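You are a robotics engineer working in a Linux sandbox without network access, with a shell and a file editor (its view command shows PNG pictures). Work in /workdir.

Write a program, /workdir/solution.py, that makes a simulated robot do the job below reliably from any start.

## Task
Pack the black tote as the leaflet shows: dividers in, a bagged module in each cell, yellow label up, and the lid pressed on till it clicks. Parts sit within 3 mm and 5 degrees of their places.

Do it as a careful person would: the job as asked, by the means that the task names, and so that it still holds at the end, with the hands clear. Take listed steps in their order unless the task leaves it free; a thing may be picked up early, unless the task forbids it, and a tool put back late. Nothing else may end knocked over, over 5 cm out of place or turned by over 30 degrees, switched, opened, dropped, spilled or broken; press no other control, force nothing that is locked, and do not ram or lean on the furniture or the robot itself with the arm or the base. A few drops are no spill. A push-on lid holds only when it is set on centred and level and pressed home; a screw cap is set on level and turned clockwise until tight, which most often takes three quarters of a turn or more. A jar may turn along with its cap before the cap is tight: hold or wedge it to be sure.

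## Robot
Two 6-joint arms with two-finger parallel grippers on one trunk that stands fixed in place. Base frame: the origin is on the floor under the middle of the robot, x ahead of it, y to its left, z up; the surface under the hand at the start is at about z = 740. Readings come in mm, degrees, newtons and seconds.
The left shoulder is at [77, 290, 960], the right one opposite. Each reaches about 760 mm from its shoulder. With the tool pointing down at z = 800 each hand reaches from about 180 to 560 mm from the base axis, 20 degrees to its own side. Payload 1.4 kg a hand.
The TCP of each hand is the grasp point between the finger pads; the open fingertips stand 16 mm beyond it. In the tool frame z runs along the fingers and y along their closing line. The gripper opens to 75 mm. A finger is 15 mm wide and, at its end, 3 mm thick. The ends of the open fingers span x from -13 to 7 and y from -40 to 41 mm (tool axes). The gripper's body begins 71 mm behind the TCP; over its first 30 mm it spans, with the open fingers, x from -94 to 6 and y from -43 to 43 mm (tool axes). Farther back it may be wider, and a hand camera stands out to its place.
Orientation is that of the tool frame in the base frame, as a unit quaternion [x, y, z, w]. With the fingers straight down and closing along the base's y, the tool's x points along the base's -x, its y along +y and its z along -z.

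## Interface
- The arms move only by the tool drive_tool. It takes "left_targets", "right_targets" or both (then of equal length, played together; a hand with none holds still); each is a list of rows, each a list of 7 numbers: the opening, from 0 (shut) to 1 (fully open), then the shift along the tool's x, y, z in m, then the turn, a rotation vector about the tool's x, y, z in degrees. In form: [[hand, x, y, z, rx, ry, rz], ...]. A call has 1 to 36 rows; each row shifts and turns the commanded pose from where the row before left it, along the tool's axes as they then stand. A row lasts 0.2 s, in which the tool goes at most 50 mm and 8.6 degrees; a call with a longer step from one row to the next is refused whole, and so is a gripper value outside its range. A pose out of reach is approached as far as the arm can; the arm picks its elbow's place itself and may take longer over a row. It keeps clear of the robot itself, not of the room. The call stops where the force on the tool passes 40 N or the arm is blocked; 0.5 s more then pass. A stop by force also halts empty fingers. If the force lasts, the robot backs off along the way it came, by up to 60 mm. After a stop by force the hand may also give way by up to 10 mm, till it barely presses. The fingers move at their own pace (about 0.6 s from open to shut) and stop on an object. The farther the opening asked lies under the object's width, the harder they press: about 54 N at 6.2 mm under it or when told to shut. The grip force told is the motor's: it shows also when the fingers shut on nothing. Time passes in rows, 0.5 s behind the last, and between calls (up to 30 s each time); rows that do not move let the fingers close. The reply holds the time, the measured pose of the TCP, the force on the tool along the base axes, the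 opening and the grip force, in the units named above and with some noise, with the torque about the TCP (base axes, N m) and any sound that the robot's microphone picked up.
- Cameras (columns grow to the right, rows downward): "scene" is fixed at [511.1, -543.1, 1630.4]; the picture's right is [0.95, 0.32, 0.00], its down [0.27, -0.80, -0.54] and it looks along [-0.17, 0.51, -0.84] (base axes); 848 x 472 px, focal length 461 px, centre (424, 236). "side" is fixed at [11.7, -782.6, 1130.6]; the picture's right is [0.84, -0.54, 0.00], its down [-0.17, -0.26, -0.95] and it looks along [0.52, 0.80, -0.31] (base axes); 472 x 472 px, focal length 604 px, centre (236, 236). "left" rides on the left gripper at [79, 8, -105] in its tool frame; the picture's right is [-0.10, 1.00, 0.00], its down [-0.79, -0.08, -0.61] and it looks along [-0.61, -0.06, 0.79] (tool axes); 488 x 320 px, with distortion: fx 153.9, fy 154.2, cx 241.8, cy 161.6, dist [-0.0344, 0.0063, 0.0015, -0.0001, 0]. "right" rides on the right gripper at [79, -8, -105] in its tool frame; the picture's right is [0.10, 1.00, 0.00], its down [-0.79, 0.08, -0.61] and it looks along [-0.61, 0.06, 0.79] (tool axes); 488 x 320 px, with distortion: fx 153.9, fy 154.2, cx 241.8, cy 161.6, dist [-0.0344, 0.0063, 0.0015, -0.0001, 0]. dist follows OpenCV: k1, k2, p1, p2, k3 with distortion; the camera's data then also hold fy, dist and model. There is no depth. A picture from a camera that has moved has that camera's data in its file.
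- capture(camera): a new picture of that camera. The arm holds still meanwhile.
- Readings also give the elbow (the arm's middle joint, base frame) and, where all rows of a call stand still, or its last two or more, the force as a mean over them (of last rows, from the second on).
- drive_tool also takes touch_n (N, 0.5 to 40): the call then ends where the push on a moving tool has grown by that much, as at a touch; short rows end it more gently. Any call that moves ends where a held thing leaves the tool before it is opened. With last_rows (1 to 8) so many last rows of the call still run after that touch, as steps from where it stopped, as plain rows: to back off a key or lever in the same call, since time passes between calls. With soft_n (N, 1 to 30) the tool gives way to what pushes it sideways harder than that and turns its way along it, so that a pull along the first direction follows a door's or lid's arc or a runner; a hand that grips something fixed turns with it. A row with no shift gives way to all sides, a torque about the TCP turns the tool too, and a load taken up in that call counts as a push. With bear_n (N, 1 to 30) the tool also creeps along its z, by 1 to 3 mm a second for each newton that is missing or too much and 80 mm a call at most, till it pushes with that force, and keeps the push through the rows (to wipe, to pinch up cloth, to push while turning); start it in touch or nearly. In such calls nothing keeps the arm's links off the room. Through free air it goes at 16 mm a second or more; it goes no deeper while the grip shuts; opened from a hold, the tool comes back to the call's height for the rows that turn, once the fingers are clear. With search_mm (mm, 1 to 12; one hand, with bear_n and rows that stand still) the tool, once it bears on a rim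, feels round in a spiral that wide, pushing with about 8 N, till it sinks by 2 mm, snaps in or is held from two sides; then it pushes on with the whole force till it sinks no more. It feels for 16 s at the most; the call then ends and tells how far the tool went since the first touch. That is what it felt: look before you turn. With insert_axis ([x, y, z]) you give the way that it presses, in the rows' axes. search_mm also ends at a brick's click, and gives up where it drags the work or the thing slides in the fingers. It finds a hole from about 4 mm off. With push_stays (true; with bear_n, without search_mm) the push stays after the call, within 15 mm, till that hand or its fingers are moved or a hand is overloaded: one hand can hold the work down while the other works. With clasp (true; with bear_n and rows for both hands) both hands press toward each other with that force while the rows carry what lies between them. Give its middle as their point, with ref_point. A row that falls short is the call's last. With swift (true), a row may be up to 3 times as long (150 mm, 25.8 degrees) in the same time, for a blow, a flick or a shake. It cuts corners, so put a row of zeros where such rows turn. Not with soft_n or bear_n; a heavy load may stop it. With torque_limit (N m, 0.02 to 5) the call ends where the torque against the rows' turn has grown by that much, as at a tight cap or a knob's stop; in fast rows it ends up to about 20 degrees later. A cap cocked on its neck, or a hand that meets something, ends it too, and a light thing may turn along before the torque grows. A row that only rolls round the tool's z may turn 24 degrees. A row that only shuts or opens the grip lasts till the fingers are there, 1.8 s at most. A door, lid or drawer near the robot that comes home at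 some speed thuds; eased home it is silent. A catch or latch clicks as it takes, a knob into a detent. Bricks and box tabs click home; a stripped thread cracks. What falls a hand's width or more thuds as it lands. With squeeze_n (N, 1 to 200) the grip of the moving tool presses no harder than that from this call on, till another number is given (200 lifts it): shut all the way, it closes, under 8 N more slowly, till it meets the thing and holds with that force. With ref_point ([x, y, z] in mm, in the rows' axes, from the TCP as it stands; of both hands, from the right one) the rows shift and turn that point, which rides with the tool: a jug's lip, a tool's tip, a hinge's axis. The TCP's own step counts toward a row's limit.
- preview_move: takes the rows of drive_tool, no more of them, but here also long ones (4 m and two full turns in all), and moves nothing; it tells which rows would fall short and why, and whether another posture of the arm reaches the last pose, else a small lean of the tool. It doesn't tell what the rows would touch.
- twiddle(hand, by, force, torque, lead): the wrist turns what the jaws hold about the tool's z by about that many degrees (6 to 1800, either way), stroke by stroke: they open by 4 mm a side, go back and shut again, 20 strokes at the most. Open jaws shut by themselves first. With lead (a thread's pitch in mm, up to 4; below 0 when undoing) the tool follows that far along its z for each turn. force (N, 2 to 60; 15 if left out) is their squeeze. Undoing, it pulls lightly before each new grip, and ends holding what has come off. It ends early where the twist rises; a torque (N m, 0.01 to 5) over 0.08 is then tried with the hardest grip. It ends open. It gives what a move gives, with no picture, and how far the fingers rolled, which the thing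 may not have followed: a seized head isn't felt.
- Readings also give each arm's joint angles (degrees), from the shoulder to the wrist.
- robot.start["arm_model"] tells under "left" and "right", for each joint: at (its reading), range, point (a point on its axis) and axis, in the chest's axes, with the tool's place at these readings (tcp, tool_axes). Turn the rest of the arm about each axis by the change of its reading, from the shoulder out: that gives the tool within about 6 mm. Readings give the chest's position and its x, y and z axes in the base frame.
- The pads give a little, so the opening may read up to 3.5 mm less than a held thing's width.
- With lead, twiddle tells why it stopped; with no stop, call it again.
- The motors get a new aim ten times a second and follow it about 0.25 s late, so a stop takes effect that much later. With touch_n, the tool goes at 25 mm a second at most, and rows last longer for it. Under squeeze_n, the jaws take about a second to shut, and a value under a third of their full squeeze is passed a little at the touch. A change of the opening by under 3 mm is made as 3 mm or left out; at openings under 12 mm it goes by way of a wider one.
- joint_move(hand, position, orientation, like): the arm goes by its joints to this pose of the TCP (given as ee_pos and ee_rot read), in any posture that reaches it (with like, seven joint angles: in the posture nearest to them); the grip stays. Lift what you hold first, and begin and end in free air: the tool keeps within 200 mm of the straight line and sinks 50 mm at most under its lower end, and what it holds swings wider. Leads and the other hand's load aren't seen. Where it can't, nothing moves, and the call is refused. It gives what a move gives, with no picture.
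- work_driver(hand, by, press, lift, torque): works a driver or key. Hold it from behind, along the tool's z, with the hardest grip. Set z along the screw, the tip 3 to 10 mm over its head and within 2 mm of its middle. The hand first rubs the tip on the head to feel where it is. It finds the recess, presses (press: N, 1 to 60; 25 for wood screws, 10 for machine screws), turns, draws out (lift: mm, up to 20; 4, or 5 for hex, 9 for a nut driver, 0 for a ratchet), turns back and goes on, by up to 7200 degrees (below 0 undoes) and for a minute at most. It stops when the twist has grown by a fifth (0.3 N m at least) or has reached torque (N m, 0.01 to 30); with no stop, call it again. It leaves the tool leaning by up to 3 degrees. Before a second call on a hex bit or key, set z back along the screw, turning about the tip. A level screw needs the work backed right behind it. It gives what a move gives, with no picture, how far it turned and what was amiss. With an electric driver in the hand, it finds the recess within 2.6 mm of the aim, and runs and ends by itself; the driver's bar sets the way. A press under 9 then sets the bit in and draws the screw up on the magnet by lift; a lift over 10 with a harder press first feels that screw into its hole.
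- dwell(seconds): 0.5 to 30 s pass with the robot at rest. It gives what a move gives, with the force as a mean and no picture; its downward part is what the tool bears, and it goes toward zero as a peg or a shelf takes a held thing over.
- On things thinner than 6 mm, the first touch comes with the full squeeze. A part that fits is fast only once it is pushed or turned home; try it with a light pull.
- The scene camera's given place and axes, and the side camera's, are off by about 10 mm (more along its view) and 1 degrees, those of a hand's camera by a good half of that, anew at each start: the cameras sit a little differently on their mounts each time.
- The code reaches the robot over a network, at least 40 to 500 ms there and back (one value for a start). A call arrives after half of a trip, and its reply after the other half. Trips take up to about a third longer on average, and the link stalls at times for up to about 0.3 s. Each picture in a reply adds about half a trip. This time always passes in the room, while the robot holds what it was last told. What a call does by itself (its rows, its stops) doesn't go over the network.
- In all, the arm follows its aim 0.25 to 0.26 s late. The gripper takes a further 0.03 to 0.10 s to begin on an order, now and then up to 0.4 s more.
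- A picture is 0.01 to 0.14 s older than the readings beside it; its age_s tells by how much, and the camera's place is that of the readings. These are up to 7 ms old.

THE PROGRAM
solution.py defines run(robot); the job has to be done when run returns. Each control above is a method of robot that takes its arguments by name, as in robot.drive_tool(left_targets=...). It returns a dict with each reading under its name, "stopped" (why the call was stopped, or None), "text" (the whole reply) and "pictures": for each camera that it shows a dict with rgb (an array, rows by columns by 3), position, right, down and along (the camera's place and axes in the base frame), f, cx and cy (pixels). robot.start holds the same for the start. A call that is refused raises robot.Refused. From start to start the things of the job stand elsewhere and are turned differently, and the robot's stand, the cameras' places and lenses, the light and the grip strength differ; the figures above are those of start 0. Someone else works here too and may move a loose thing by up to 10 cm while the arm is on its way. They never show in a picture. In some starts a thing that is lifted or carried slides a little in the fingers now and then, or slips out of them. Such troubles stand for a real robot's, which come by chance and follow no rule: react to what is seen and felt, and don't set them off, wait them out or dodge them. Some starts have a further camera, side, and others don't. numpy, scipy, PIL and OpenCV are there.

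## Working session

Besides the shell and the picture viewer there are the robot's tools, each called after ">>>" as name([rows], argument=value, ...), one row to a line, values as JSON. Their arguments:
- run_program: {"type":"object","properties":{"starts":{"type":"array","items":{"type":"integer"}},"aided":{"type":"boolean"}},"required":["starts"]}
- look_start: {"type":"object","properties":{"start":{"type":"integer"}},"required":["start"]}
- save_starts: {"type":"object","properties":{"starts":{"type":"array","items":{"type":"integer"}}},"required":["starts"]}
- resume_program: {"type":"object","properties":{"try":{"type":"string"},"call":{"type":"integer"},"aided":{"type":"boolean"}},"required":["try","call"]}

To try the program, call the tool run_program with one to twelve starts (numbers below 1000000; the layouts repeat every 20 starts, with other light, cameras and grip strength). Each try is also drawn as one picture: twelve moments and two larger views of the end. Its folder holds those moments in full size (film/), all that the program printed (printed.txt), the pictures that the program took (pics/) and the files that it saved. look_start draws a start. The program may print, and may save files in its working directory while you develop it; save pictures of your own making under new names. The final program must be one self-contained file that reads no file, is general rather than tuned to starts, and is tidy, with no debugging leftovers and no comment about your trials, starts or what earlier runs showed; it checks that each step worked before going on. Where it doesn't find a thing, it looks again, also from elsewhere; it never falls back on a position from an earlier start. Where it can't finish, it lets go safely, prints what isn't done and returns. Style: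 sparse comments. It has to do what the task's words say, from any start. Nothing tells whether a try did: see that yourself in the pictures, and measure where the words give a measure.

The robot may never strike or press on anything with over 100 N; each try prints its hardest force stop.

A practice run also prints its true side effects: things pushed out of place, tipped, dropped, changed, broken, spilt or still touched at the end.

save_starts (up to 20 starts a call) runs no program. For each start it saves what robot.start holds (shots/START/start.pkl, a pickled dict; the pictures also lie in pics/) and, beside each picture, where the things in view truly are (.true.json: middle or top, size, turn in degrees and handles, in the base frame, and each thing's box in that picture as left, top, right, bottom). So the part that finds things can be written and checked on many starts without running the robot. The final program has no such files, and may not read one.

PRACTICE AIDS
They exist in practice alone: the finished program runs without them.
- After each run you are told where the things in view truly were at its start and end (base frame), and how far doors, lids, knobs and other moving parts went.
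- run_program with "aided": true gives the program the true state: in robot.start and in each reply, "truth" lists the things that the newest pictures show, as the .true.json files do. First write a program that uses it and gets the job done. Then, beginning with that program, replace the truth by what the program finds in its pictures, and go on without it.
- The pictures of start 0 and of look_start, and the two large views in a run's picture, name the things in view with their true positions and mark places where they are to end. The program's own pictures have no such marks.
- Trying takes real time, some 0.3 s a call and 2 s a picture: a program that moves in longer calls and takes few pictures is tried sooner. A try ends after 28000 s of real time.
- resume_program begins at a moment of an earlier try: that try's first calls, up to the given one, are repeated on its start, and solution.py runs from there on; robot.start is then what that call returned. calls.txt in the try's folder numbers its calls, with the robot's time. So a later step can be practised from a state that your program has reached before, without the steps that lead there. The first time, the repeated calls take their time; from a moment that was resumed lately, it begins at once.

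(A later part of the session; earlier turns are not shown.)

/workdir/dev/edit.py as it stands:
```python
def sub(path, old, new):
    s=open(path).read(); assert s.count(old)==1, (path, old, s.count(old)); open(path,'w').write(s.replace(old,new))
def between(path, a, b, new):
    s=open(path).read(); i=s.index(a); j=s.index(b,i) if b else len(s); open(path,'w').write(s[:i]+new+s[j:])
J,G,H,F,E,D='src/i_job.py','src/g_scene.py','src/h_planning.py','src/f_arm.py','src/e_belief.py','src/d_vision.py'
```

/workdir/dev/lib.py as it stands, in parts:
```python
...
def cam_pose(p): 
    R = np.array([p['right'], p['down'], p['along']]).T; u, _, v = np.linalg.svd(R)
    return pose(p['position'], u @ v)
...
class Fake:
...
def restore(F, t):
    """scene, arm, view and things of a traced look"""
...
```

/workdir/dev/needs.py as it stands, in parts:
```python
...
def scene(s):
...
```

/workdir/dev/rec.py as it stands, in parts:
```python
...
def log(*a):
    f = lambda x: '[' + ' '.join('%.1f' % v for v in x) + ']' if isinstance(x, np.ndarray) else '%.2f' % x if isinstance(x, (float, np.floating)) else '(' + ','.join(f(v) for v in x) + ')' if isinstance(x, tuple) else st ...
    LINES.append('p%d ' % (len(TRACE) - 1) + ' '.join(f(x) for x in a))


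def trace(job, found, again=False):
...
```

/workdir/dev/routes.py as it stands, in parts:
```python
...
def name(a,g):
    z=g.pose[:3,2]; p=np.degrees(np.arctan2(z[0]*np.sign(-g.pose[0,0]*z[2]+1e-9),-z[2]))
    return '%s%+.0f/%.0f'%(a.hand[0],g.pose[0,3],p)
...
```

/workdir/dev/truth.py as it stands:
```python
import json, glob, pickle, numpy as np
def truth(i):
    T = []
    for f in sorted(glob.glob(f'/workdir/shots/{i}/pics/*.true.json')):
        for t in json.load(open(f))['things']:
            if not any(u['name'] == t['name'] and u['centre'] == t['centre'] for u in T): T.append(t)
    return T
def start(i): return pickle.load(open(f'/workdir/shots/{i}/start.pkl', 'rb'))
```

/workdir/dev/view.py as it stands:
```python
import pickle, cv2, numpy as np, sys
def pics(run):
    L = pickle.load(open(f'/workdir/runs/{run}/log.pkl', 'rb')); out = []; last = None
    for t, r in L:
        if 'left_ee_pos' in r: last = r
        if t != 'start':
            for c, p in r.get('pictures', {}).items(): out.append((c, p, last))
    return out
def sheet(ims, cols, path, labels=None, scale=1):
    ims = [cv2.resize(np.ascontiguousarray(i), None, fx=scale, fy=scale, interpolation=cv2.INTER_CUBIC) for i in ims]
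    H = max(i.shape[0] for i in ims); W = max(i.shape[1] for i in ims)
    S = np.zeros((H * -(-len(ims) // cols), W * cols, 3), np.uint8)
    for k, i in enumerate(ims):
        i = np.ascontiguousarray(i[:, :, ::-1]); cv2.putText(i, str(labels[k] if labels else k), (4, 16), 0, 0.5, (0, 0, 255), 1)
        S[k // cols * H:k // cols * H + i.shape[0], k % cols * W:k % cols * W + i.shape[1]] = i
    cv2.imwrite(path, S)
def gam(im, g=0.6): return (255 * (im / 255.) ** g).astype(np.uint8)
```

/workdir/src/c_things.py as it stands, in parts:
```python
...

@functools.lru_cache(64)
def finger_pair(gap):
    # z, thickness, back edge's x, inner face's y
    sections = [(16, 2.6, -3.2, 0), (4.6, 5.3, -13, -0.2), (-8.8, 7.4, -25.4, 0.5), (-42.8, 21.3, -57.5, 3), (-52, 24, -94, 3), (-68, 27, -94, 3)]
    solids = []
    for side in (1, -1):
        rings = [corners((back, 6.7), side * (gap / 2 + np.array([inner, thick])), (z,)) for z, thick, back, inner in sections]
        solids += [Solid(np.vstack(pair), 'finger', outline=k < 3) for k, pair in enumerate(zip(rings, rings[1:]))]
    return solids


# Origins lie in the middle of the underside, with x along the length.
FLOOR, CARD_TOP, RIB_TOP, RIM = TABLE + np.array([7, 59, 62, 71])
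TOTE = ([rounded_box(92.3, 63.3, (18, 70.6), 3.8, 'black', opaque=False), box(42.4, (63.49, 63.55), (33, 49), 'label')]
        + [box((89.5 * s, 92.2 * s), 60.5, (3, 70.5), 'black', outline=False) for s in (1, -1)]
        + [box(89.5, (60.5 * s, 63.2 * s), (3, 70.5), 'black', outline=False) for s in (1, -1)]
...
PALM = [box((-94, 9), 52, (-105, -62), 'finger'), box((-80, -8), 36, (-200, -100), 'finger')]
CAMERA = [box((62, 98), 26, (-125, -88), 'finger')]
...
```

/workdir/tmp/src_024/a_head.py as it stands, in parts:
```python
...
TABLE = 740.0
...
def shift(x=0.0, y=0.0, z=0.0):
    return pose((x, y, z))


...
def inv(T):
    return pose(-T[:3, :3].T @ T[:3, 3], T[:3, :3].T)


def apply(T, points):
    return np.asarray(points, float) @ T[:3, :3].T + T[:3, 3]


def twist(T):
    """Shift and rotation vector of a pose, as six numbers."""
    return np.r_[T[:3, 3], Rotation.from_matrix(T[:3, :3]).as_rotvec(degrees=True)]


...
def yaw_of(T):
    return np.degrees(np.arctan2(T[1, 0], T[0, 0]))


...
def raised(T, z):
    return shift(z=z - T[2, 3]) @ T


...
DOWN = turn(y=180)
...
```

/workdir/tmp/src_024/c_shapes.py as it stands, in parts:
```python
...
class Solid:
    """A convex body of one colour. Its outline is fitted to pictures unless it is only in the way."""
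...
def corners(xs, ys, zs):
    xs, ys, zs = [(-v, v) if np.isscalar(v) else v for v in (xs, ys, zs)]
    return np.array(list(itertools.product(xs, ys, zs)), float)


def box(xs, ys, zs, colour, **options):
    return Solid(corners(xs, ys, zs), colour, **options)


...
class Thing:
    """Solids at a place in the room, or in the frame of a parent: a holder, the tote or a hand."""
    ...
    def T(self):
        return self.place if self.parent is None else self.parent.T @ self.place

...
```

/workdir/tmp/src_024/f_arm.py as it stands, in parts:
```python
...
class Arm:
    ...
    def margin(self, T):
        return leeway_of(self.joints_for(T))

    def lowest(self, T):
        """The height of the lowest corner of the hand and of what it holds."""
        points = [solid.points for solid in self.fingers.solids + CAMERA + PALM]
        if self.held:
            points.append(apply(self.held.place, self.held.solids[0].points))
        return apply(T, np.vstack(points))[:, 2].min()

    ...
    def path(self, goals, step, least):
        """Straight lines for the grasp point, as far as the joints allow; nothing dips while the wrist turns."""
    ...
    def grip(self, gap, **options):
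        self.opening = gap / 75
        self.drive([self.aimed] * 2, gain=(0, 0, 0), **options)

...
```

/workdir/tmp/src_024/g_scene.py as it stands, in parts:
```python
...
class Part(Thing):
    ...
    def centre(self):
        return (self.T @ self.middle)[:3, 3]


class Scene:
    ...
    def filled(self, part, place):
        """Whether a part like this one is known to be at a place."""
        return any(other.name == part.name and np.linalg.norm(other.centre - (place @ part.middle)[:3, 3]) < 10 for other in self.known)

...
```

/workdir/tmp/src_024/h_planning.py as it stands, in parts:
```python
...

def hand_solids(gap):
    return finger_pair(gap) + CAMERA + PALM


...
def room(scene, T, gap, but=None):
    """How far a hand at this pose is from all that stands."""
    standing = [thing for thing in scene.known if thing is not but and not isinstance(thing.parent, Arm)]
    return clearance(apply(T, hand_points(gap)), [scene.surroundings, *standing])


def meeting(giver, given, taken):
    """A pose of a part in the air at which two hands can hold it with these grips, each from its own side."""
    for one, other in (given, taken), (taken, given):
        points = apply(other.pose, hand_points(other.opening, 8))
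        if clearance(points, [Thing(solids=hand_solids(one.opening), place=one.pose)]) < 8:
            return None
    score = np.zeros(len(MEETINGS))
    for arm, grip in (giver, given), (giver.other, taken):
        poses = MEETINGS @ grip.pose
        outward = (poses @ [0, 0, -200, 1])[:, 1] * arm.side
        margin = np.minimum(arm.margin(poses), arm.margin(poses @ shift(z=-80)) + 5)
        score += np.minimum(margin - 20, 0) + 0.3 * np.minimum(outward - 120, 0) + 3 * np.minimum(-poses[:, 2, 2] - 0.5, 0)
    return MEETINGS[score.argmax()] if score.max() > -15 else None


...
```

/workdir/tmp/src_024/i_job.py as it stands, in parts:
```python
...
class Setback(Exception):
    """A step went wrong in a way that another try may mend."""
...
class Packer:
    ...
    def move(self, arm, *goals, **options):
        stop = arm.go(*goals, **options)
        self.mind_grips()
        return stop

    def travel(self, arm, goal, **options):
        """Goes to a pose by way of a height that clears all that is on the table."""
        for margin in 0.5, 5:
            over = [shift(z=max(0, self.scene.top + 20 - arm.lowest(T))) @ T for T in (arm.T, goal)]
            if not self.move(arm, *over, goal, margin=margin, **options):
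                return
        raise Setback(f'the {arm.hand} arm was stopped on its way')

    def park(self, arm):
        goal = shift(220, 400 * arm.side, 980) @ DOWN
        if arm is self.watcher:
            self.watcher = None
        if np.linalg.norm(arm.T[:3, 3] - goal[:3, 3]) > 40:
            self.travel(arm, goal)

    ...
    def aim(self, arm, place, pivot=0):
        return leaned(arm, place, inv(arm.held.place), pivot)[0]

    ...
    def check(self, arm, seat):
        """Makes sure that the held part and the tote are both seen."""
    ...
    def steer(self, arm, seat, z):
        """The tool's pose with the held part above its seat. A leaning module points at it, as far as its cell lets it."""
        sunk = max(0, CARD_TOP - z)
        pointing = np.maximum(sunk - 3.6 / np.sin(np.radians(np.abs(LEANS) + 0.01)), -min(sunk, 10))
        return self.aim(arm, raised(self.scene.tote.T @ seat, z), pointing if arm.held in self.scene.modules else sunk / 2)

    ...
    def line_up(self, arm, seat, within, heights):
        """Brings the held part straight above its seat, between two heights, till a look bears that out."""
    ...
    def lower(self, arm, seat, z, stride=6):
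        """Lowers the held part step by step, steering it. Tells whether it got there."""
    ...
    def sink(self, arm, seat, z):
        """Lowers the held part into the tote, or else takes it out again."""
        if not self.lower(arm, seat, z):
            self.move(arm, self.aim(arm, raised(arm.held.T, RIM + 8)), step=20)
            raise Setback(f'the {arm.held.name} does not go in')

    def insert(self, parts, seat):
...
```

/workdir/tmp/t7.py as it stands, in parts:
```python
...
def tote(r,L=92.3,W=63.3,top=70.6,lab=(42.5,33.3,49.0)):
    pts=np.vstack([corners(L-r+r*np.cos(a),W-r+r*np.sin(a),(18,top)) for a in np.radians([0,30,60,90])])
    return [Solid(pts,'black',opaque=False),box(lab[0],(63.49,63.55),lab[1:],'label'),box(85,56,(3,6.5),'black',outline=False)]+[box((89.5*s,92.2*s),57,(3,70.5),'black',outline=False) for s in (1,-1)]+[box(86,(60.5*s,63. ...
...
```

```bash
cd /workdir && cat > dev/rel.py <<'E'
"""rel.py run:look ...: around a module's release"""
import sys; sys.path.insert(0,'/workdir/dev')
from lib import *
for key in sys.argv[1:]:
    run,i=key.split(':'); i=int(i); F=Fake(run); TR=pickle.load(open(f'/workdir/runs/{run}/trace.pkl','rb'))
    a,b=TR[i],TR[i+1]; k,T,h,_=[x for x in a['things'] if x[2]][0]; tote=[x for x in a['things'] if x[0]==1][0][1]
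    sc,arm,v=restore(F,a); arm=[x for x in sc.arms if x.hand==h][0]
    print(key,'est centre',apply(T,[0,0,29])-tote[:3,3],'up',np.degrees(T[:2,2]),'yaw',round(yaw_of(T)%180-90,1),'tcp in part',twist(inv(T)@arm.T@DOWN))
    for n in range(a['call']-2,b['call']):
        (name,kw),r=F.L[n]
        if h+'_ee_pos' not in r: continue
        m=[x for x in r['truth'] if 'module' in x['name']]; t=[x['centre'] for x in r['truth'] if 'black tote' in x['name']]
        x=min(m,key=lambda x:np.linalg.norm((x['centre']-T[:3,3])[:2]))
        print('  ',n,name[:5],r['t'],r[h+'_ee_pos'],r[h+'_force'],r[h+'_finger_gap'],x['centre'],x['yaw'],x['tilt'],t)
E
python3 dev/rel.py 024_start48:129 020_start168:103 020_start168:117 024_start9:233 018_start28:113 024_start6:111 024_start2:118 024_start48:115 018_start26:119
```

```text
024_start48:129 est centre [ 45.92 -44.04  57.1 ] up [0.08 0.03] yaw -0.3 tcp in part [ 0.05  0.06 60.21 -0.06 40.24  0.01]
   594 dwell 950.7 [573.4, -5.9, 833.1] [1.2, 0.9, -0.6] 20.4 [575.0, -15.0, 797.0] -90.0 1 [[530.0, 30.0, 777.0]]
   597 drive 956.8 [571.4, -5.8, 832.6] [-2.9, -0.5, 0.0] 24.0 [574.0, -15.0, 776.0] -90.0 0 [[531.0, 30.0, 777.0]]
   598 drive 958.0 [571.4, -6.8, 851.9] [-4.9, -0.8, -0.9] 24.0 [574.0, -15.0, 776.0] -90.0 0 [[531.0, 30.0, 777.0]]
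   599 drive 959.1 [570.9, -6.9, 855.0] [-2.1, -0.5, -1.1] 45.2 [574.0, -15.0, 776.0] -90.0 0 [[531.0, 30.0, 777.0]]
   600 dwell 960.3 [570.9, -6.8, 855.2] [-0.1, -0.2, -1.3] 45.2 [574.0, -15.0, 776.0] -90.0 0 [[531.0, 30.0, 777.0]]
020_start168:103 est centre [-46.78  44.07  54.61] up [0.07 0.07] yaw 0.3 tcp in part [  0.44  -0.11  62.34   0.07 -35.43  -0.17]
   455 dwell 644.9 [481.8, 86.0, 835.3] [0.1, 0.3, 0.2] 20.1 [484.0, 73.0, 794.0] -90.0 0 [[531.0, 29.0, 777.0]]
   458 drive 649.0 [483.8, 86.3, 835.5] [0.3, 0.3, 0.1] 23.9 [484.0, 74.0, 776.0] -90.0 0 [[529.0, 29.0, 777.0]]
   459 drive 650.1 [484.4, 86.0, 859.1] [6.7, 3.4, -1.3] 23.9 [484.0, 74.0, 776.0] -90.0 0 [[529.0, 29.0, 777.0]]
   460 drive 651.4 [483.1, 84.6, 860.4] [-2.8, -2.4, -1.7] 45.0 [484.0, 74.0, 776.0] -90.0 0 [[529.0, 29.0, 777.0]]
   461 dwell 652.5 [483.1, 84.7, 860.8] [-0.5, -0.6, -1.0] 45.0 [484.0, 74.0, 776.0] -90.0 0 [[529.0, 29.0, 777.0]]
020_start168:117 est centre [ 46.12 -43.77  56.15] up [ 0.27 -0.01] yaw 0.3 tcp in part [ -0.91  -0.17  58.73 -62.05  -0.18 168.82]
   504 dwell 717.0 [573.3, -6.6, 830.5] [-0.6, -0.8, 0.1] 20.1 [575.0, -15.0, 792.0] -90.0 1 [[529.0, 30.0, 777.0]]
   507 drive 722.4 [571.2, -5.6, 828.9] [1.9, 1.0, 0.2] 24.2 [575.0, -14.0, 776.0] -89.0 0 [[531.0, 30.0, 777.0]]
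   508 drive 723.5 [569.3, -4.9, 849.6] [4.0, 0.9, -1.4] 24.2 [575.0, -14.0, 776.0] -89.0 0 [[531.0, 30.0, 777.0]]
   509 drive 724.9 [569.9, -4.7, 855.7] [1.5, 0.4, -0.3] 45.3 [575.0, -14.0, 776.0] -89.0 0 [[531.0, 30.0, 777.0]]
   510 dwell 725.9 [569.9, -4.7, 855.8] [0.5, 0.3, -0.6] 45.3 [575.0, -14.0, 776.0] -89.0 0 [[531.0, 30.0, 777.0]]
024_start9:233 est centre [-44.34 -45.03  56.96] up [ 0.07 -0.07] yaw 1.3 tcp in part [   2.63   -0.12   62.92   -0.33    0.17 -179.97]
   1049 dwell 1465.5 [486.0, -14.3, 828.6] [-0.4, 0.9, 0.2] 20.1 [486.0, -15.0, 797.0] -90.0 1 [[531.0, 29.0, 777.0]]
   1052 drive 1472.1 [485.2, -14.4, 829.2] [1.3, 1.8, -0.4] 24.3 [488.0, -15.0, 776.0] -90.0 0 [[531.0, 29.0, 777.0]]
   1053 drive 1473.1 [482.2, -16.3, 846.0] [-0.4, -1.7, -2.0] 24.3 [488.0, -15.0, 776.0] -90.0 0 [[531.0, 29.0, 777.0]]
   1054 drive 1474.5 [484.3, -14.6, 853.7] [-0.3, -0.3, -0.2] 45.3 [488.0, -15.0, 776.0] -90.0 0 [[531.0, 29.0, 777.0]]
   1055 dwell 1475.5 [484.3, -14.5, 853.8] [-0.8, -0.9, -0.5] 45.3 [488.0, -15.0, 776.0] -90.0 0 [[531.0, 29.0, 777.0]]
018_start28:113 est centre [ 45.59 -43.46  61.94] up [-0.08  0.29] yaw 0.5 tcp in part [ 0.07 -0.15 54.5   0.18 40.61 -0.05]
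   492 dwell 693.7 [574.3, -8.6, 831.8] [0.9, 0.4, -0.3] 20.2 [574.0, -15.0, 802.0] -90.0 1 [[529.0, 29.0, 777.0]]
   495 drive 698.8 [573.1, -8.5, 830.9] [1.9, 0.1, 0.0] 25.3 [574.0, -15.0, 776.0] -90.0 0 [[531.0, 29.0, 777.0]]
   496 drive 699.8 [572.2, -8.8, 848.7] [-0.5, 0.1, -0.9] 25.3 [574.0, -15.0, 776.0] -90.0 0 [[531.0, 29.0, 777.0]]
   497 drive 701.1 [574.6, -8.4, 860.2] [-1.9, 0.2, -0.1] 45.2 [574.0, -15.0, 776.0] -90.0 0 [[531.0, 29.0, 777.0]]
   498 dwell 702.2 [574.6, -8.4, 860.3] [-2.2, 0.3, -0.6] 45.2 [574.0, -15.0, 776.0] -90.0 0 [[531.0, 29.0, 777.0]]
024_start6:111 est centre [ 45.19 -42.94  54.85] up [0.14 0.03] yaw 0.8 tcp in part [-0.11  0.08 59.73 -0.1  39.88  0.05]
   515 dwell 754.0 [572.9, -9.8, 830.6] [2.5, 0.4, -0.7] 20.4 [575.0, -14.0, 795.0] 90.0 0 [[530.0, 30.0, 777.0]]
   518 drive 759.0 [571.8, -10.0, 832.8] [-2.2, -0.3, -0.4] 24.3 [575.0, -14.0, 776.0] 90.0 0 [[531.0, 30.0, 777.0]]
   519 drive 760.0 [572.5, -10.5, 848.8] [-5.9, -1.1, 0.5] 24.3 [575.0, -14.0, 776.0] 90.0 0 [[531.0, 30.0, 777.0]]
   520 drive 761.3 [572.7, -9.9, 853.6] [0.4, 0.9, -0.7] 45.3 [575.0, -14.0, 776.0] 90.0 0 [[531.0, 30.0, 777.0]]
   521 dwell 762.3 [572.7, -9.9, 853.7] [1.3, 0.3, -0.4] 45.3 [575.0, -14.0, 776.0] 90.0 0 [[531.0, 30.0, 777.0]]
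024_start2:118 est centre [ 46.01 -44.07  58.75] up [ 0.04 -0.02] yaw -0.2 tcp in part [ -0.42  -0.01  61.45  54.63  -0.06 171.34]
   503 dwell 822.5 [525.4, -13.5, 831.0] [-1.6, -0.9, 0.2] 20.1 [526.0, -15.0, 798.0] -90.0 0 [[480.0, 30.0, 777.0]]
   506 drive 828.1 [526.6, -13.3, 830.8] [-2.3, -0.7, 0.3] 24.1 [526.0, -15.0, 776.0] -90.0 0 [[480.0, 30.0, 777.0]]
   507 drive 829.5 [526.6, -13.5, 851.3] [-2.3, -0.4, -0.9] 24.1 [526.0, -15.0, 776.0] -90.0 0 [[480.0, 30.0, 777.0]]
   508 drive 830.9 [526.8, -13.8, 856.2] [-0.6, 0.4, -0.4] 44.9 [526.0, -15.0, 776.0] -90.0 0 [[480.0, 30.0, 777.0]]
   509 dwell 832.2 [526.8, -13.8, 856.3] [-0.1, 0.3, -0.9] 44.9 [526.0, -15.0, 776.0] -90.0 0 [[480.0, 30.0, 777.0]]
024_start48:115 est centre [-48.53  44.38  55.94] up [ 0.54 -0.08] yaw 0.2 tcp in part [ -1.52  -0.01  62.76  54.17  -0.03 171.59]
   537 dwell 858.2 [479.7, 85.9, 837.3] [1.7, 1.9, -0.2] 20.0 [481.0, 74.0, 795.0] -90.0 1 [[529.0, 29.0, 777.0]]
   540 drive 862.6 [480.4, 86.7, 837.5] [2.7, 2.3, 0.4] 24.0 [481.0, 74.0, 776.0] -90.0 0 [[529.0, 29.0, 777.0]]
   541 drive 863.7 [480.1, 85.1, 854.5] [-1.9, -1.3, -1.2] 24.0 [481.0, 74.0, 776.0] -90.0 0 [[529.0, 29.0, 777.0]]
   542 drive 865.1 [481.2, 86.8, 864.8] [-0.4, -0.5, -0.5] 44.8 [481.0, 74.0, 776.0] -90.0 0 [[529.0, 29.0, 777.0]]
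   543 dwell 866.4 [481.3, 86.8, 864.9] [-1.0, -0.4, 0.2] 44.8 [481.0, 74.0, 776.0] -90.0 0 [[529.0, 29.0, 777.0]]
018_start26:119 est centre [ 45.95 -43.22  65.01] up [0.08 0.1 ] yaw 0.8 tcp in part [ -0.82   0.01  58.45  75.97  -0.06 163.02]
   534 dwell 783.9 [576.0, -8.0, 837.4] [0.5, -0.1, 0.5] 20.2 [575.0, -15.0, 804.0] 90.0 0 [[529.0, 29.0, 777.0]]
   537 drive 788.5 [576.4, -7.6, 840.2] [-2.7, -1.2, -1.6] 25.2 [575.0, -15.0, 776.0] 90.0 0 [[529.0, 29.0, 777.0]]
   538 drive 789.8 [576.4, -7.7, 859.5] [-4.2, -1.3, -1.4] 25.2 [575.0, -15.0, 776.0] 90.0 0 [[529.0, 29.0, 777.0]]
   539 drive 790.6 [575.8, -6.7, 861.9] [-0.2, -1.0, -1.3] 45.4 [575.0, -15.0, 776.0] 90.0 0 [[529.0, 29.0, 777.0]]
   540 dwell 791.7 [575.9, -6.7, 862.1] [0.2, 0.9, -0.6] 45.4 [575.0, -15.0, 776.0] 90.0 0 [[529.0, 29.0, 777.0]]
```

```bash
cd /workdir && tail -22 runs/024_start14/log.txt | cut -c1-260; python3 - <<'E'
import pickle, numpy as np
L=pickle.load(open('/workdir/runs/024_start14/log.pkl','rb'))
for n,(c,r) in list(enumerate(L))[-16:]:
    if 'right_ee_pos' not in r: print(n,c); continue
    m=[x for x in r['truth'] if 'module' in x['name'] and x['centre'][2]!=774]
    rows=np.array(c[1].get('right_targets',[[0]*7]))
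    print(n,c[0][:5],r['t'],len(rows),round(rows[0,0]*75),r['right_ee_pos'],r['right_ee_rot'],r['right_finger_gap'],r['right_force'],[(x['centre'],x['yaw'],x['tilt']) for x in m],r['stopped'])
E
```

```text
p132   low [-0.1 -1.2 59.2 -0.4 0.1 -0.0] [0.3 0.2 0.0] 7.07
p132   low [-0.6 -0.2 51.5 -0.2 0.1 0.0] [6.7 0.4 0.8] 5.16
p132   low [-0.6 0.6 42.4 0.6 0.2 -0.0] [-4.9 0.2 0.5] 2.48
p132   low [-0.4 0.5 39.6 0.4 0.2 -0.1] [1.7 1.2 -1.1] 2.57
p134 held (101,101) (153,156) off [-0.2 0.6 39.1 0.5 0.2 0.1]
p134   low [-0.3 1.9 28.7 0.3 0.2 0.2] [-5.7 -0.2 0.1] -1.54
p134   low [-0.0 0.2 27.7 -0.2 0.1 0.1] [5.1 0.7 -0.9] 3.77
p134   low [0.2 0.2 24.5 -0.2 0.0 0.2] [-5.9 -1.6 1.0] 6.74
p134   low [-0.3 -0.0 24.9 -0.1 0.1 0.1] [-1.3 -1.2 3.0] 9.79
p134   low [0.6 0.1 24.8 -0.0 0.0 0.2] [-4.5 -0.6 1.7] 11.92
p134   low [-0.3 -0.3 24.7 -0.0 0.0 0.1] [-4.9 -0.5 5.1] 13.93
p134   low [-0.3 -0.3 24.7 -0.0 0.0 0.1] [-4.7 -0.8 4.2] 16.04
p134 SETBACK the module does not go in
p134 Traceback (most recent call last):
  File "solution.py", line 1850, in run
    job.pack()
    ~~~~~~~~^^
  File "solution.py", line 1723, in pack
    raise Trouble(setback) from None
<run_path>.Trouble: the module does not go in

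p136    TEXT 666 heard: thud, thud
652 drive 1043.8 1 0 [577.2, -71.8, 827.8] [0.667, 0.665, 0.232, -0.242] 20.3 [-4.9, -0.5, 5.1] [([576.0, -76.0, 801.0], -90.0, 0)] None
653 drive 1044.8 1 0 [577.2, -71.8, 827.8] [0.667, 0.665, 0.232, -0.242] 20.3 [-4.7, -0.8, 4.2] [([576.0, -76.0, 801.0], -90.0, 0)] None
654 drive 1045.7 1 0 [577.4, -72.3, 830.4] [0.669, 0.664, 0.227, -0.245] 20.3 [-5.9, 0.2, 0.1] [([576.0, -76.0, 804.0], -90.0, 1)] None
655 drive 1047.3 3 0 [576.6, -72.5, 872.0] [0.67, 0.663, 0.226, -0.247] 20.3 [-8.5, -1.1, -0.3] [([575.0, -77.0, 845.0], -90.0, 1)] None
656 dwell 1049.0 1 0 [577.4, -72.7, 873.0] [0.669, 0.664, 0.227, -0.245] 20.3 [-0.8, 0.9, -0.8] [([576.0, -77.0, 845.0], -90.0, 1)] None
657 dwell 1050.8 1 0 [577.4, -72.7, 873.1] [0.669, 0.664, 0.227, -0.245] 20.3 [-0.9, 0.6, -1.2] [([576.0, -77.0, 846.0], -90.0, 1)] None
658 dwell 1052.0 1 0 [577.5, -72.7, 873.2] [0.669, 0.664, 0.227, -0.245] 20.3 [-1.2, -0.3, -0.7] [([576.0, -77.0, 846.0], -90.0, 1)] None
659 ('capture', {'camera': 'left'})
660 ('capture', {'camera': 'right'})
661 ('capture', {'camera': 'scene'})
662 drive 1058.8 1 0 [577.7, -72.9, 873.4] [0.669, 0.663, 0.228, -0.245] 20.3 [-1.1, 1.0, -0.4] [([576.0, -77.0, 846.0], -90.0, 1)] None
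663 drive 1064.8 26 0 [237.2, -196.2, 803.4] [0.667, 0.664, 0.227, -0.25] 20.2 [-0.8, -1.0, 1.1] [([239.0, -199.0, 771.0], -90.0, 1)] None
664 dwell 1066.6 1 0 [237.2, -196.2, 803.4] [0.667, 0.664, 0.227, -0.25] 20.2 [-0.2, 1.1, 0.4] [([239.0, -199.0, 771.0], -90.0, 1)] None
665 drive 1067.9 2 46 [236.4, -195.7, 802.7] [0.667, 0.664, 0.226, -0.25] 46.2 [-0.4, 0.1, 0.0] [([232.0, -199.0, 767.0], -90.0, 14)] None
666 drive 1069.3 3 46 [235.3, -218.5, 833.8] [0.668, 0.66, 0.227, -0.256] 46.2 [0.2, 0.4, -0.7] [([521.0, -284.0, 42.0], 109.0, 58)] None
667 drive 1073.3 16 46 [215.1, -396.9, 978.6] [0.002, 1.0, -0.003, -0.012] 46.2 [0.2, -0.2, -0.1] [([819.0, -362.0, 10.0], 101.0, 90)] None
```

```bash
cd /workdir && cat dev/truth.py && python3 - <<'E'
import sys; sys.path.insert(0,'/workdir/dev')
from lib import *
ims=[]
for s in range(20):
    p=start(s)['pictures']['scene']; T=cam_pose(p); tr=truth(s)
    try: t=[x for x in tr if 'black tote' in x['name']][0]['centre']
    except Exception as e: t={5:(480,-120),14:(530,-120),17:(580,-70)}.get(s)
    xs,ys=np.meshgrid(np.arange(300,-400,-4),np.arange(600,-600,-4),indexing='ij')
    L=apply(inv(T),np.c_[xs.ravel()+t[0],ys.ravel()+t[1],0*xs.ravel()+740]); U=(L[:,:2]/L[:,2:]*p['f']+[p['cx'],p['cy']]).reshape(*xs.shape,2).astype(np.float32)
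    im=cv2.remap(np.asarray(p['rgb']),U[...,0],U[...,1],cv2.INTER_LINEAR)
    cv2.rectangle(im,((600-440)//4,(300-40)//4),((600+440)//4,(300+200)//4),(255,0,0))
    ims.append(im)
sheet(ims,5,'tmp/a.png',list(range(20)))
E
```

```text
import json, glob, pickle, numpy as np
def truth(i):
    T = []
    for f in sorted(glob.glob(f'/workdir/shots/{i}/pics/*.true.json')):
        for t in json.load(open(f))['things']:
            if not any(u['name'] == t['name'] and u['centre'] == t['centre'] for u in T): T.append(t)
    return T
def start(i): return pickle.load(open(f'/workdir/shots/{i}/start.pkl', 'rb'))
```

View /workdir/tmp/a.png

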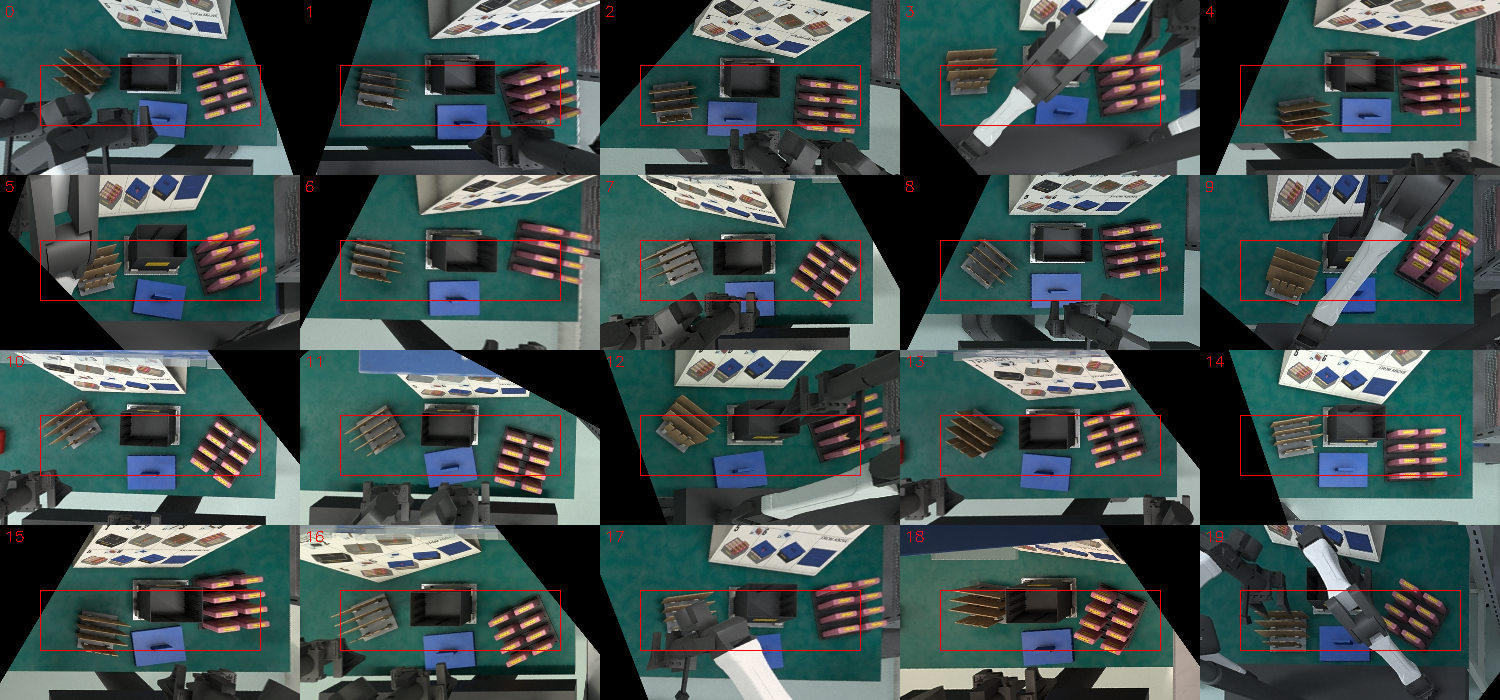

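```bash
cd /workdir && PYTHONPATH=dev python3 - <<'E'
from edit import *
between(J,"    def sink(self, arm, seat, z):","    def insert(","")
between(J,"        self.sink(arm, seat, CARD_TOP - 12)","        log('release'","""        if not self.lower(arm, seat, CARD_TOP - 12):
            self.move(arm, self.aim(arm, raised(part.T, RIM + 8)), step=20)
            raise Setback(f'the {part.name} does not go in')
        self.check(arm, seat)
        end = 3 + next(z for z in np.arange(FLOOR - 2, RIM + 60) if room(scene, self.steer(arm, seat, z), gap + 3) > 0.5)
        if not self.lower(arm, seat, end):
            end = part.T[2, 3] + 3
        if part in scene.modules:
            self.line_up(arm, seat, 0.65, (end - 1, end + 1.5))
""")
between(J,"        others = np.array([thing.T[:2, 3]","        arm.grip(min(arm.width + 25","""        others = np.array([thing.T[:2, 3] for thing in self.scene.known if thing is not arm.held])
        spots = corners(range(-200, 41, 40), range(-440, 441, 40), (0,)) + self.scene.nest.T[:3, 3] * [1, 1, 0]
        low = shift(*-arm.held.centre[:2], TABLE + 3 - arm.lowest(arm.T)) @ arm.T

        def freedom(spot):
            return min(np.linalg.norm(others - spot[:2], axis=1).min(), 220) + 10 * min(arm.margin(shift(*spot) @ low), 3)

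        self.park(arm.other)
        self.travel(arm, shift(*max(spots, key=freedom)) @ low, step=20)
""")
E
cat dev/routes.py; cat src/e_belief.py | head -150
```

```text
import os; os.environ['OMP_NUM_THREADS'] = os.environ['OPENBLAS_NUM_THREADS'] = '1'
import sys,time; sys.path.insert(0,'/workdir/dev')
from needs import *
def name(a,g):
    z=g.pose[:3,2]; p=np.degrees(np.arctan2(z[0]*np.sign(-g.pose[0,0]*z[2]+1e-9),-z[2]))
    return '%s%+.0f/%.0f'%(a.hand[0],g.pose[0,3],p)
for s in map(int,sys.argv[1:]):
    job=scene(s); sc=job.scene; out=[]; t0=time.time()
    for parts,seat in job.steps():
        parts=[p for p in parts if p.parent is not sc.tote]
        r=Planner(sc,parts,seat,None).route()
        if r is None: out.append('NONE'); part=parts[0]; k=0
        else: c,part,holds,k=r; out.append('%.0f:'%c+'>'.join(name(*h) for h in holds))
        sc.lodge(part,sc.tote,seat@FLIPS[k],part.play)
    print(s,'%.0fs'%(time.time()-t0),*out)


# ---------------------------------------------------------------- estimation

class Belief:
    """One covariance over all that is estimated: six numbers for each member, along its own axes."""

    def __init__(self):
        self.members, self.cov = [], np.zeros((0, 0))

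    def columns(self, *members):
        return np.concatenate([6 * self.members.index(member) + np.arange(6) for member in members])

    def add(self, member, sigma):
        if member not in self.members:
            self.members.append(member)
            self.cov = np.pad(self.cov, (0, 6))
        self.fade(member, 0.0, sigma)

    def drop(self, member):
        own = self.columns(member)
        self.cov = np.delete(np.delete(self.cov, own, 0), own, 1)
        self.members.remove(member)

    def fade(self, member, kept, sigma):
        own = self.columns(member)
        self.cov[own] *= kept
        self.cov[:, own] *= kept
        self.cov[own, own] += np.square(sigma)

    def save(self):
        return list(self.members), [member.place for member in self.members], self.cov.copy()

    def restore(self, saved):
        self.members, self.cov = list(saved[0]), saved[2].copy()
        for member, place in zip(*saved[:2]):
            member.place = place

    def spread(self, thing):
        """The thing's twist along its own axes for each estimated number."""
        rates = np.zeros((6, len(self.cov)))
        if isinstance(thing, Arm):
            from_shoulder = lever(inv(thing.shoulder.place) @ thing.T)
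            rates[:, self.columns(thing.sag, thing.offsets, thing.shoulder)] = np.hstack([np.eye(6), thing.jacobian, from_shoulder])
        elif thing is not None:
            rates = lever(thing.place) @ self.spread(thing.parent)
            if thing in self.members:
                rates[:, self.columns(thing)] = np.eye(6)
        return rates

    def motion(self, view, thing, points):
        """Where a thing's points lie before a camera, and how they move with each estimated number."""
        to_camera = inv(view.T) @ thing.T
        local = apply(to_camera, points)
        rates = lever(inv(to_camera)) @ self.spread(thing) - self.spread(view.camera)
        return local, rates[:3] + np.radians(np.cross(local[:, None], np.eye(3))) @ rates[3:]

    def misses(self, view, thing, points, normals, target):
        """Pixels from an outline to the edges, and their rates for each estimated number."""
        to_camera = inv(view.T) @ thing.T
        local = apply(to_camera, points)
        slope = (normals[:, None] @ view.slopes(local))[:, 0]
        rates = lever(inv(to_camera)) @ self.spread(thing) - self.spread(view.camera)
        return ((target - view.pixels(local)) * normals).sum(1), np.hstack([slope, np.radians(np.cross(local, slope))]) @ rates

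    def align(self, view, things, step=3.5):
        """Where the picture is too unsure for the edge fit, tries out the three ways in which it is most so."""
        outlines = [outline(view, thing, things, 5.0) for thing in things]
        moves = [self.motion(view, thing, marks[0]) for thing, marks in zip(things, outlines)]
        local, rates, _, normals, colours = map(np.concatenate, (*zip(*moves), *zip(*outlines)))
        if len(local) < 20:
            return
        values, vectors = np.linalg.eigh(self.cov)
        root = vectors * np.sqrt(np.maximum(values, 0))
        _, pixels, ways = np.linalg.svd((view.slopes(local) @ rates).reshape(-1, len(root)) @ root, full_matrices=False)
        pixels, ways = pixels[:3] / np.sqrt(len(local)), root @ ways[:3].T
        if pixels[0] < step:
            return
        counts = np.minimum(3.2 * pixels / step, [15, 10, 5]).astype(int)
        guesses = corners(*[np.arange(-n, n + 1) * max(step / size, 3.2 / (n + 1)) for n, size in zip(counts, pixels)])
        score = []
        for some in np.array_split(guesses, len(guesses) // 500 + 1):
            uv = view.pixels(local + np.moveaxis(rates @ ways @ some.T, 2, 0))
            score.extend((contrast(view, uv, 5 * normals, colours) * ~view.covered(uv)).mean(1) - 0.004 * (some ** 2).sum(1))
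        trust = (counts > 0) / (1 + (0.7 * step / pixels) ** 2)
        log('align', pixels, guesses[np.argmax(score)], max(score), len(local))  # dev
        self.nudge(ways @ (trust * guesses[np.argmax(score)]))
        self.cov = self.cov - ways * trust @ ways.T

    def nudge(self, step):
        for member, own in zip(self.members, step.reshape(-1, 6)):
            member.nudge(own)

    def fit(self, pairs, things):
        """Corrects all members till, for each pair of a view and a thing, the outline lies on the picture's edges.

        Gives for each thing, and for each view of the room, how many points of outline were met and how many are in view.
        """
        saved, one = self.save(), np.eye(len(self.cov))
        step, normal, reaches, tally = np.zeros(len(one)), 0 * one, {}, {}
        for _ in range(7):
            marks = {}
            for pair in pairs:
                view, thing = pair
                points, normals, colours = outline(view, thing, things)
                if len(points) < 4:
                    tally.pop(pair, None)
                    continue
                uv = view.project(apply(thing.T, points))
                if pair in reaches:
                    reaches[pair] = max(2, int(0.65 * reaches[pair]))
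                else:
                    rates = self.misses(view, thing, points, normals, uv)[1]
                    reaches[pair] = int(np.clip(3 + 2.5 * np.sqrt((rates @ self.cov * rates).sum(1).mean()), 3, 22))
                # the models are true to some tenths of a millimetre, which shows close to the camera
                blur = np.hypot(0.45, 0.25 * view.focal[0] / np.linalg.norm(apply(thing.T, points) - view.T[:3, 3], axis=1))
                offset, weight = find_edges(view, thing, uv, normals, colours, max(reaches[pair], int(3 * blur.mean())))
                marks[pair] = points, normals, uv + offset[:, None] * normals, weight, blur, (colours != 'card top') | (weight > 0.3)
            for tightness in (0.5, 0.25, 0.15):
                normal, pull = 0 * one, np.zeros(len(one))
                for pair, (points, normals, target, weight, blur, counted) in marks.items():
                    miss, rates = self.misses(*pair, points, normals, target)
                    scale = np.maximum(blur, tightness * reaches[pair])
                    trust = weight / (1 + (miss / scale) ** 2) ** 2 / (4 * scale * blur) / (1 + weight.sum() / 80)
                    normal += rates.T @ (rates * trust[:, None])
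                    pull += rates.T @ (trust * miss)
                    tally[pair] = int(((weight > 0.3) & (np.abs(miss) < 2.4 * blur)).sum()), int(counted.sum())
                step = self.cov @ np.linalg.solve(one + normal @ self.cov, pull + normal @ step)
                self.restore(saved)
                self.nudge(step)
            pairs = list(marks)
            if all(reaches[pair] == 2 for pair in pairs):
                break
        self.cov = np.linalg.solve(one + self.cov @ normal, self.cov)
        self.cov = (self.cov + self.cov.T) / 2
        found = collections.defaultdict(lambda: np.zeros(2, int))
        for (view, thing), counts in tally.items():
            found[thing] += counts
            if not isinstance(thing.parent, Arm):
                found[view] += counts
        return found


def share(found):
    return found[0] / max(found[1], 12)
```

```bash
cd /workdir && sed -i 's/Planner(sc,parts,seat,None)/Planner(sc,parts,seat,None,[],21,2)/' dev/routes.py && (python3 dev/routes.py 0 1 2 3 4 5 6 7 8 9 > tmp/r1.txt 2>&1 & python3 dev/routes.py 10 11 12 13 14 15 16 17 18 19 > tmp/r2.txt 2>&1; wait); cat tmp/r1.txt tmp/r2.txt
```

```text
0 10s 1:l+0/-20 2:l-45/10 2:l+28/-20 2:l+28/-10 2:l+0/-43 1:r+0/-35 0:r+0/-20 0:r+0/-20 1:r+0/10 1:r+0/-10 0:r+0/-0 0:r+0/-0 0:r+0/-20
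1 10s 1:r+0/-20 1:r+28/-20 1:l-45/-20 1:l-28/-20 0:r+0/-10 0:r+0/-0 0:r+0/-0 1:r+0/10 0:r+0/-10 1:r+0/-10 1:r+0/-10 1:r+0/-10 0:r+0/-10
2 10s 0:l+0/-20 1:l-28/-20 1:l-28/-10 1:l+28/-10 1:l+0/-28 2:l+0/-35 1:r+0/-35 1:r+0/-28 1:r+0/-35 1:r+0/-28 0:r+0/-20 0:r+0/-10 0:l+0/-10
3 10s 0:l+0/-20 1:l-45/-20 1:l-28/-20 1:l-28/-10 0:r+0/-20 0:r+0/-10 0:r+0/-10 0:r+0/-10 0:r+0/-10 0:r+0/-10 0:r+0/-0 1:r+0/-0 0:r+0/-10
4 11s 0:l+0/-20 1:l-28/-28 1:l-28/-20 1:l-28/-10 2:l-13/-35 1:r+0/-35 0:r+0/-20 0:r+0/-20 1:r+0/-28 0:r+0/-20 0:r+0/-10 0:r+0/-10 0:r+0/-20
5 11s 1:r+0/-10 1:r+28/-10 2:r+28/-28 1:l-28/-28 1:r+13/-20 0:r+0/-10 0:r+0/-10 0:r+0/-0 0:r+0/-10 0:r+0/-10 0:r+0/-10 1:r+0/-10 0:r+0/-10
6 14s 1:l+0/-28 4:l-28/20 2:l-28/10 1:l-45/-10 11:l+13/-66 4:r+25/-50 2:r+13/-43 4:r+0/-35 7:r+0/40 5:r-13/20 6:r+0/-35 9:r+0/-20 1:l+0/-28
7 11s 0:l+0/-10 1:l-28/-10 1:l-28/-10 1:l+28/-10 1:r+0/-28 0:r+0/-20 0:r+0/-10 0:r+0/-10 0:r+0/-10 0:r+0/-10 0:r+0/-10 1:r+0/-0 0:r+0/-10
8 10s 1:l+0/-28 3:l-28/20 2:l-28/10 1:l-28/-0 4:l+0/-50 4:r+25/-50 2:r+13/-43 1:r+0/-35 5:r+0/40 3:r+13/20 4:r+0/-28 6:r+0/-28 1:l+0/-28
9 12s 1:l+0/-28 3:l-28/20 2:l-28/10 1:l-28/-20 11:r+25/-58 4:r+25/-50 2:r+13/-43 1:r+0/-35 5:r-13/-58 2:r+13/-43 2:r+13/10 2:r+0/-20 1:l+0/-28
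10 11s 0:l+0/-20 1:l-28/-20 1:l-28/-10 1:l+28/-10 2:l+0/-35 2:r+0/-43 1:r+0/-35 1:r+0/-28 1:r+0/-35 1:r+0/-28 0:r+0/-20 0:r+0/-10 0:l+0/-10
11 10s 0:l+0/-10 1:l-28/-10 1:l-28/-10 1:l+28/-10 1:r+0/-28 0:r+0/-20 0:r+0/-10 0:r+0/-10 0:r+0/-10 0:r+0/-10 0:r+0/-10 0:r+0/-10 0:r+0/-10
12 10s 1:l+0/-10 1:l-28/-10 1:l-28/-0 1:l-28/-0 1:l+0/-28 1:r+0/-35 1:r+0/-28 1:r+0/-28 1:r+0/-28 0:r+0/-20 0:r+0/-10 1:r-13/-10 0:l+0/-10
13 10s 1:l+0/-20 1:l-28/-0 1:l-45/-0 1:l-45/-0 1:l+0/-28 2:l+0/-35 1:r+0/-35 1:r+0/-28 1:r+0/-35 1:r+0/-28 0:r+0/-20 0:r+0/-10 0:l+0/-10
14 22s 1:r+0/-20 2:r+28/-35 20:l-62/-35>r+62/-35 2:l-28/-43 4:r+0/30 1:r+0/-35 0:r+0/-20 0:r+0/-10 4:r+0/30 0:r+0/-20 0:r+0/-10 0:r+0/-10 0:r+0/-20
15 11s 0:l+0/-20 1:l-28/-28 1:l-28/-20 1:l-28/-10 2:l+0/-35 1:r+0/-35 0:r+0/-20 0:r+0/-20 1:r+0/-28 0:r+0/-20 0:r+0/-10 0:r+0/-10 0:r+0/-20
16 11s 0:l+0/-10 1:l+28/-10 1:l+28/-10 1:l+28/-10 1:l+0/-20 1:l+0/-20 1:r+0/-28 1:r+0/-28 1:r+0/-28 0:r+0/-20 0:r+0/-10 0:r+0/-10 0:l+0/-10
17 28s 3:l+0/-50 37:l-28/-35>r+28/-66 7:l-45/-58 14:l-28/-50 41:r-13/-35>l+25/-74 15:r-25/-58 5:r+0/-50 4:r+0/20 41:r+13/-58 14:r+25/-58 13:r+0/-43 13:r+0/-58 3:r+0/-50
18 10s 0:l+0/-20 1:l-28/-28 1:l-28/-20 1:l-28/-10 2:l+0/-35 1:r+0/-35 0:r+0/-20 0:r+0/-20 1:r+0/-28 0:r+0/-20 0:r+0/-10 0:r+0/-10 0:r+0/-20
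19 11s 0:l+0/-10 1:l-28/-10 1:l+28/-10 1:l+28/-10 1:l+0/-20 2:l+0/-35 2:r+0/-43 1:r+0/-35 2:r+13/-43 1:r+0/-35 1:r+0/-28 1:r-13/-20 0:l+0/-10
```

```bash
cd /workdir && PYTHONPATH=dev python3 - <<'E'
from edit import *
between(H,"def hand_solids(gap):","CORE = ","""@functools.lru_cache(64)
def hand_solids(gap):
    \"\"\"The hand as it has to be kept clear, with the hollow behind each finger filled.\"\"\"
    fingers = finger_pair(gap)
    backs = [np.vstack([solid.points[solid.points[:, 0] < 0] for solid in finger]) for finger in (fingers[:5], fingers[5:])]
    return fingers + [Solid(points, '') for points in backs] + CAMERA


@functools.lru_cache(64)
def hand_points(gap, spacing=3):
    solids = hand_solids(gap) + [box((-94, 6), 50, (-101, -68), '')]
    return np.vstack([np.linspace(a, b, int(np.linalg.norm(b - a) / spacing) + 2) for solid in solids for a, b in solid.ends])


""")
sub(H,"Thing(solids=hand_solids(one.opening), place=one.pose)","Thing(solids=hand_solids(one.opening) + PALM, place=one.pose)")
E
python3 - <<'E'
import sys; sys.path.insert(0,'/workdir/dev')
from lib import *
print(len(hand_points(24)), [len(s.ends) for s in hand_solids(24)]); print(hand_solids(24)[10].points)
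E
(python3 dev/routes.py 6 8 9 2 0 > tmp/r1.txt 2>&1 & python3 dev/routes.py 14 17 5 > tmp/r2.txt 2>&1; wait); cat tmp/r1.txt tmp/r2.txt
```

```text
2698 [12, 12, 12, 12, 12, 12, 12, 12, 12, 12, 24, 24, 12]
[[ -3.2  12.   16. ]
 [ -3.2  14.6  16. ]
 [-13.   11.8   4.6]
 [-13.   17.3   4.6]
 [-25.4  12.5  -8.8]
 [-25.4  19.4  -8.8]
 [-57.5  33.3 -42.8]
 [-57.5  15.  -42.8]
 [-94.   15.  -52. ]
 [-94.   36.  -52. ]
 [-94.   15.  -68. ]
 [-94.   39.  -68. ]]
6 15s 1:l+0/-28 5:l+45/-43 2:l-28/10 1:l-28/-20 11:l+13/-66 4:r+25/-50 2:r+13/-43 4:r+0/-35 7:r-13/40 5:r-13/20 6:r+0/-35 9:r+0/-20 1:l+0/-28
8 12s 1:l+0/-28 4:l+28/-43 2:l-28/10 1:l-28/-0 4:l+0/-50 4:r+25/-50 2:r+13/-43 1:r+0/-35 5:l-25/-58 3:r+13/20 4:r+0/-28 6:r+0/-28 1:l+0/-28
9 15s 1:l+0/-28 4:r+45/-50 2:l-28/10 1:l-28/-20 11:r+25/-58 4:r+25/-50 2:r+13/-43 1:r+0/-35 5:r-13/-58 2:r+13/-43 2:r+13/10 2:r+0/-20 1:l+0/-28
2 10s 0:l+0/-20 1:l-28/-20 1:l-28/-10 1:l+28/-10 1:l+0/-28 2:l+0/-35 1:r+0/-35 1:r+0/-28 1:r+0/-35 1:r+0/-28 0:r+0/-20 0:r+0/-10 0:l+0/-10
0 10s 1:l+0/-20 3:l+28/-28 2:l+28/-20 2:l+28/-10 2:l+0/-43 1:r+0/-35 0:r+0/-20 0:r+0/-20 1:r+0/10 1:r+0/-10 0:r+0/-0 0:r+0/-0 0:r+0/-20
14 28s 1:r+0/-20 2:r+28/-35 20:l-62/-35>r+62/-35 2:l-28/-43 4:r+0/30 1:r+0/-35 0:r+0/-20 0:r+0/-10 4:r+0/30 0:r+0/-20 0:r+0/-10 0:r+0/-10 0:r+0/-20
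17 43s 3:l+0/-50 37:l-28/-35>r+28/-66 7:l-45/-58 14:l-28/-50 41:r-25/-35>l+25/-74 15:r-25/-58 5:r+0/-50 4:r+0/20 41:r+13/-58 14:r+25/-58 13:r+0/-43 13:r+0/-58 3:r+0/-50
5 10s 1:r+0/-10 1:r+28/-10 2:r+28/-28 1:l-28/-28 1:r+13/-20 0:r+0/-10 0:r+0/-10 0:r+0/-0 0:r+0/-10 0:r+0/-10 0:r+0/-10 1:r+0/-10 0:r+0/-10
```

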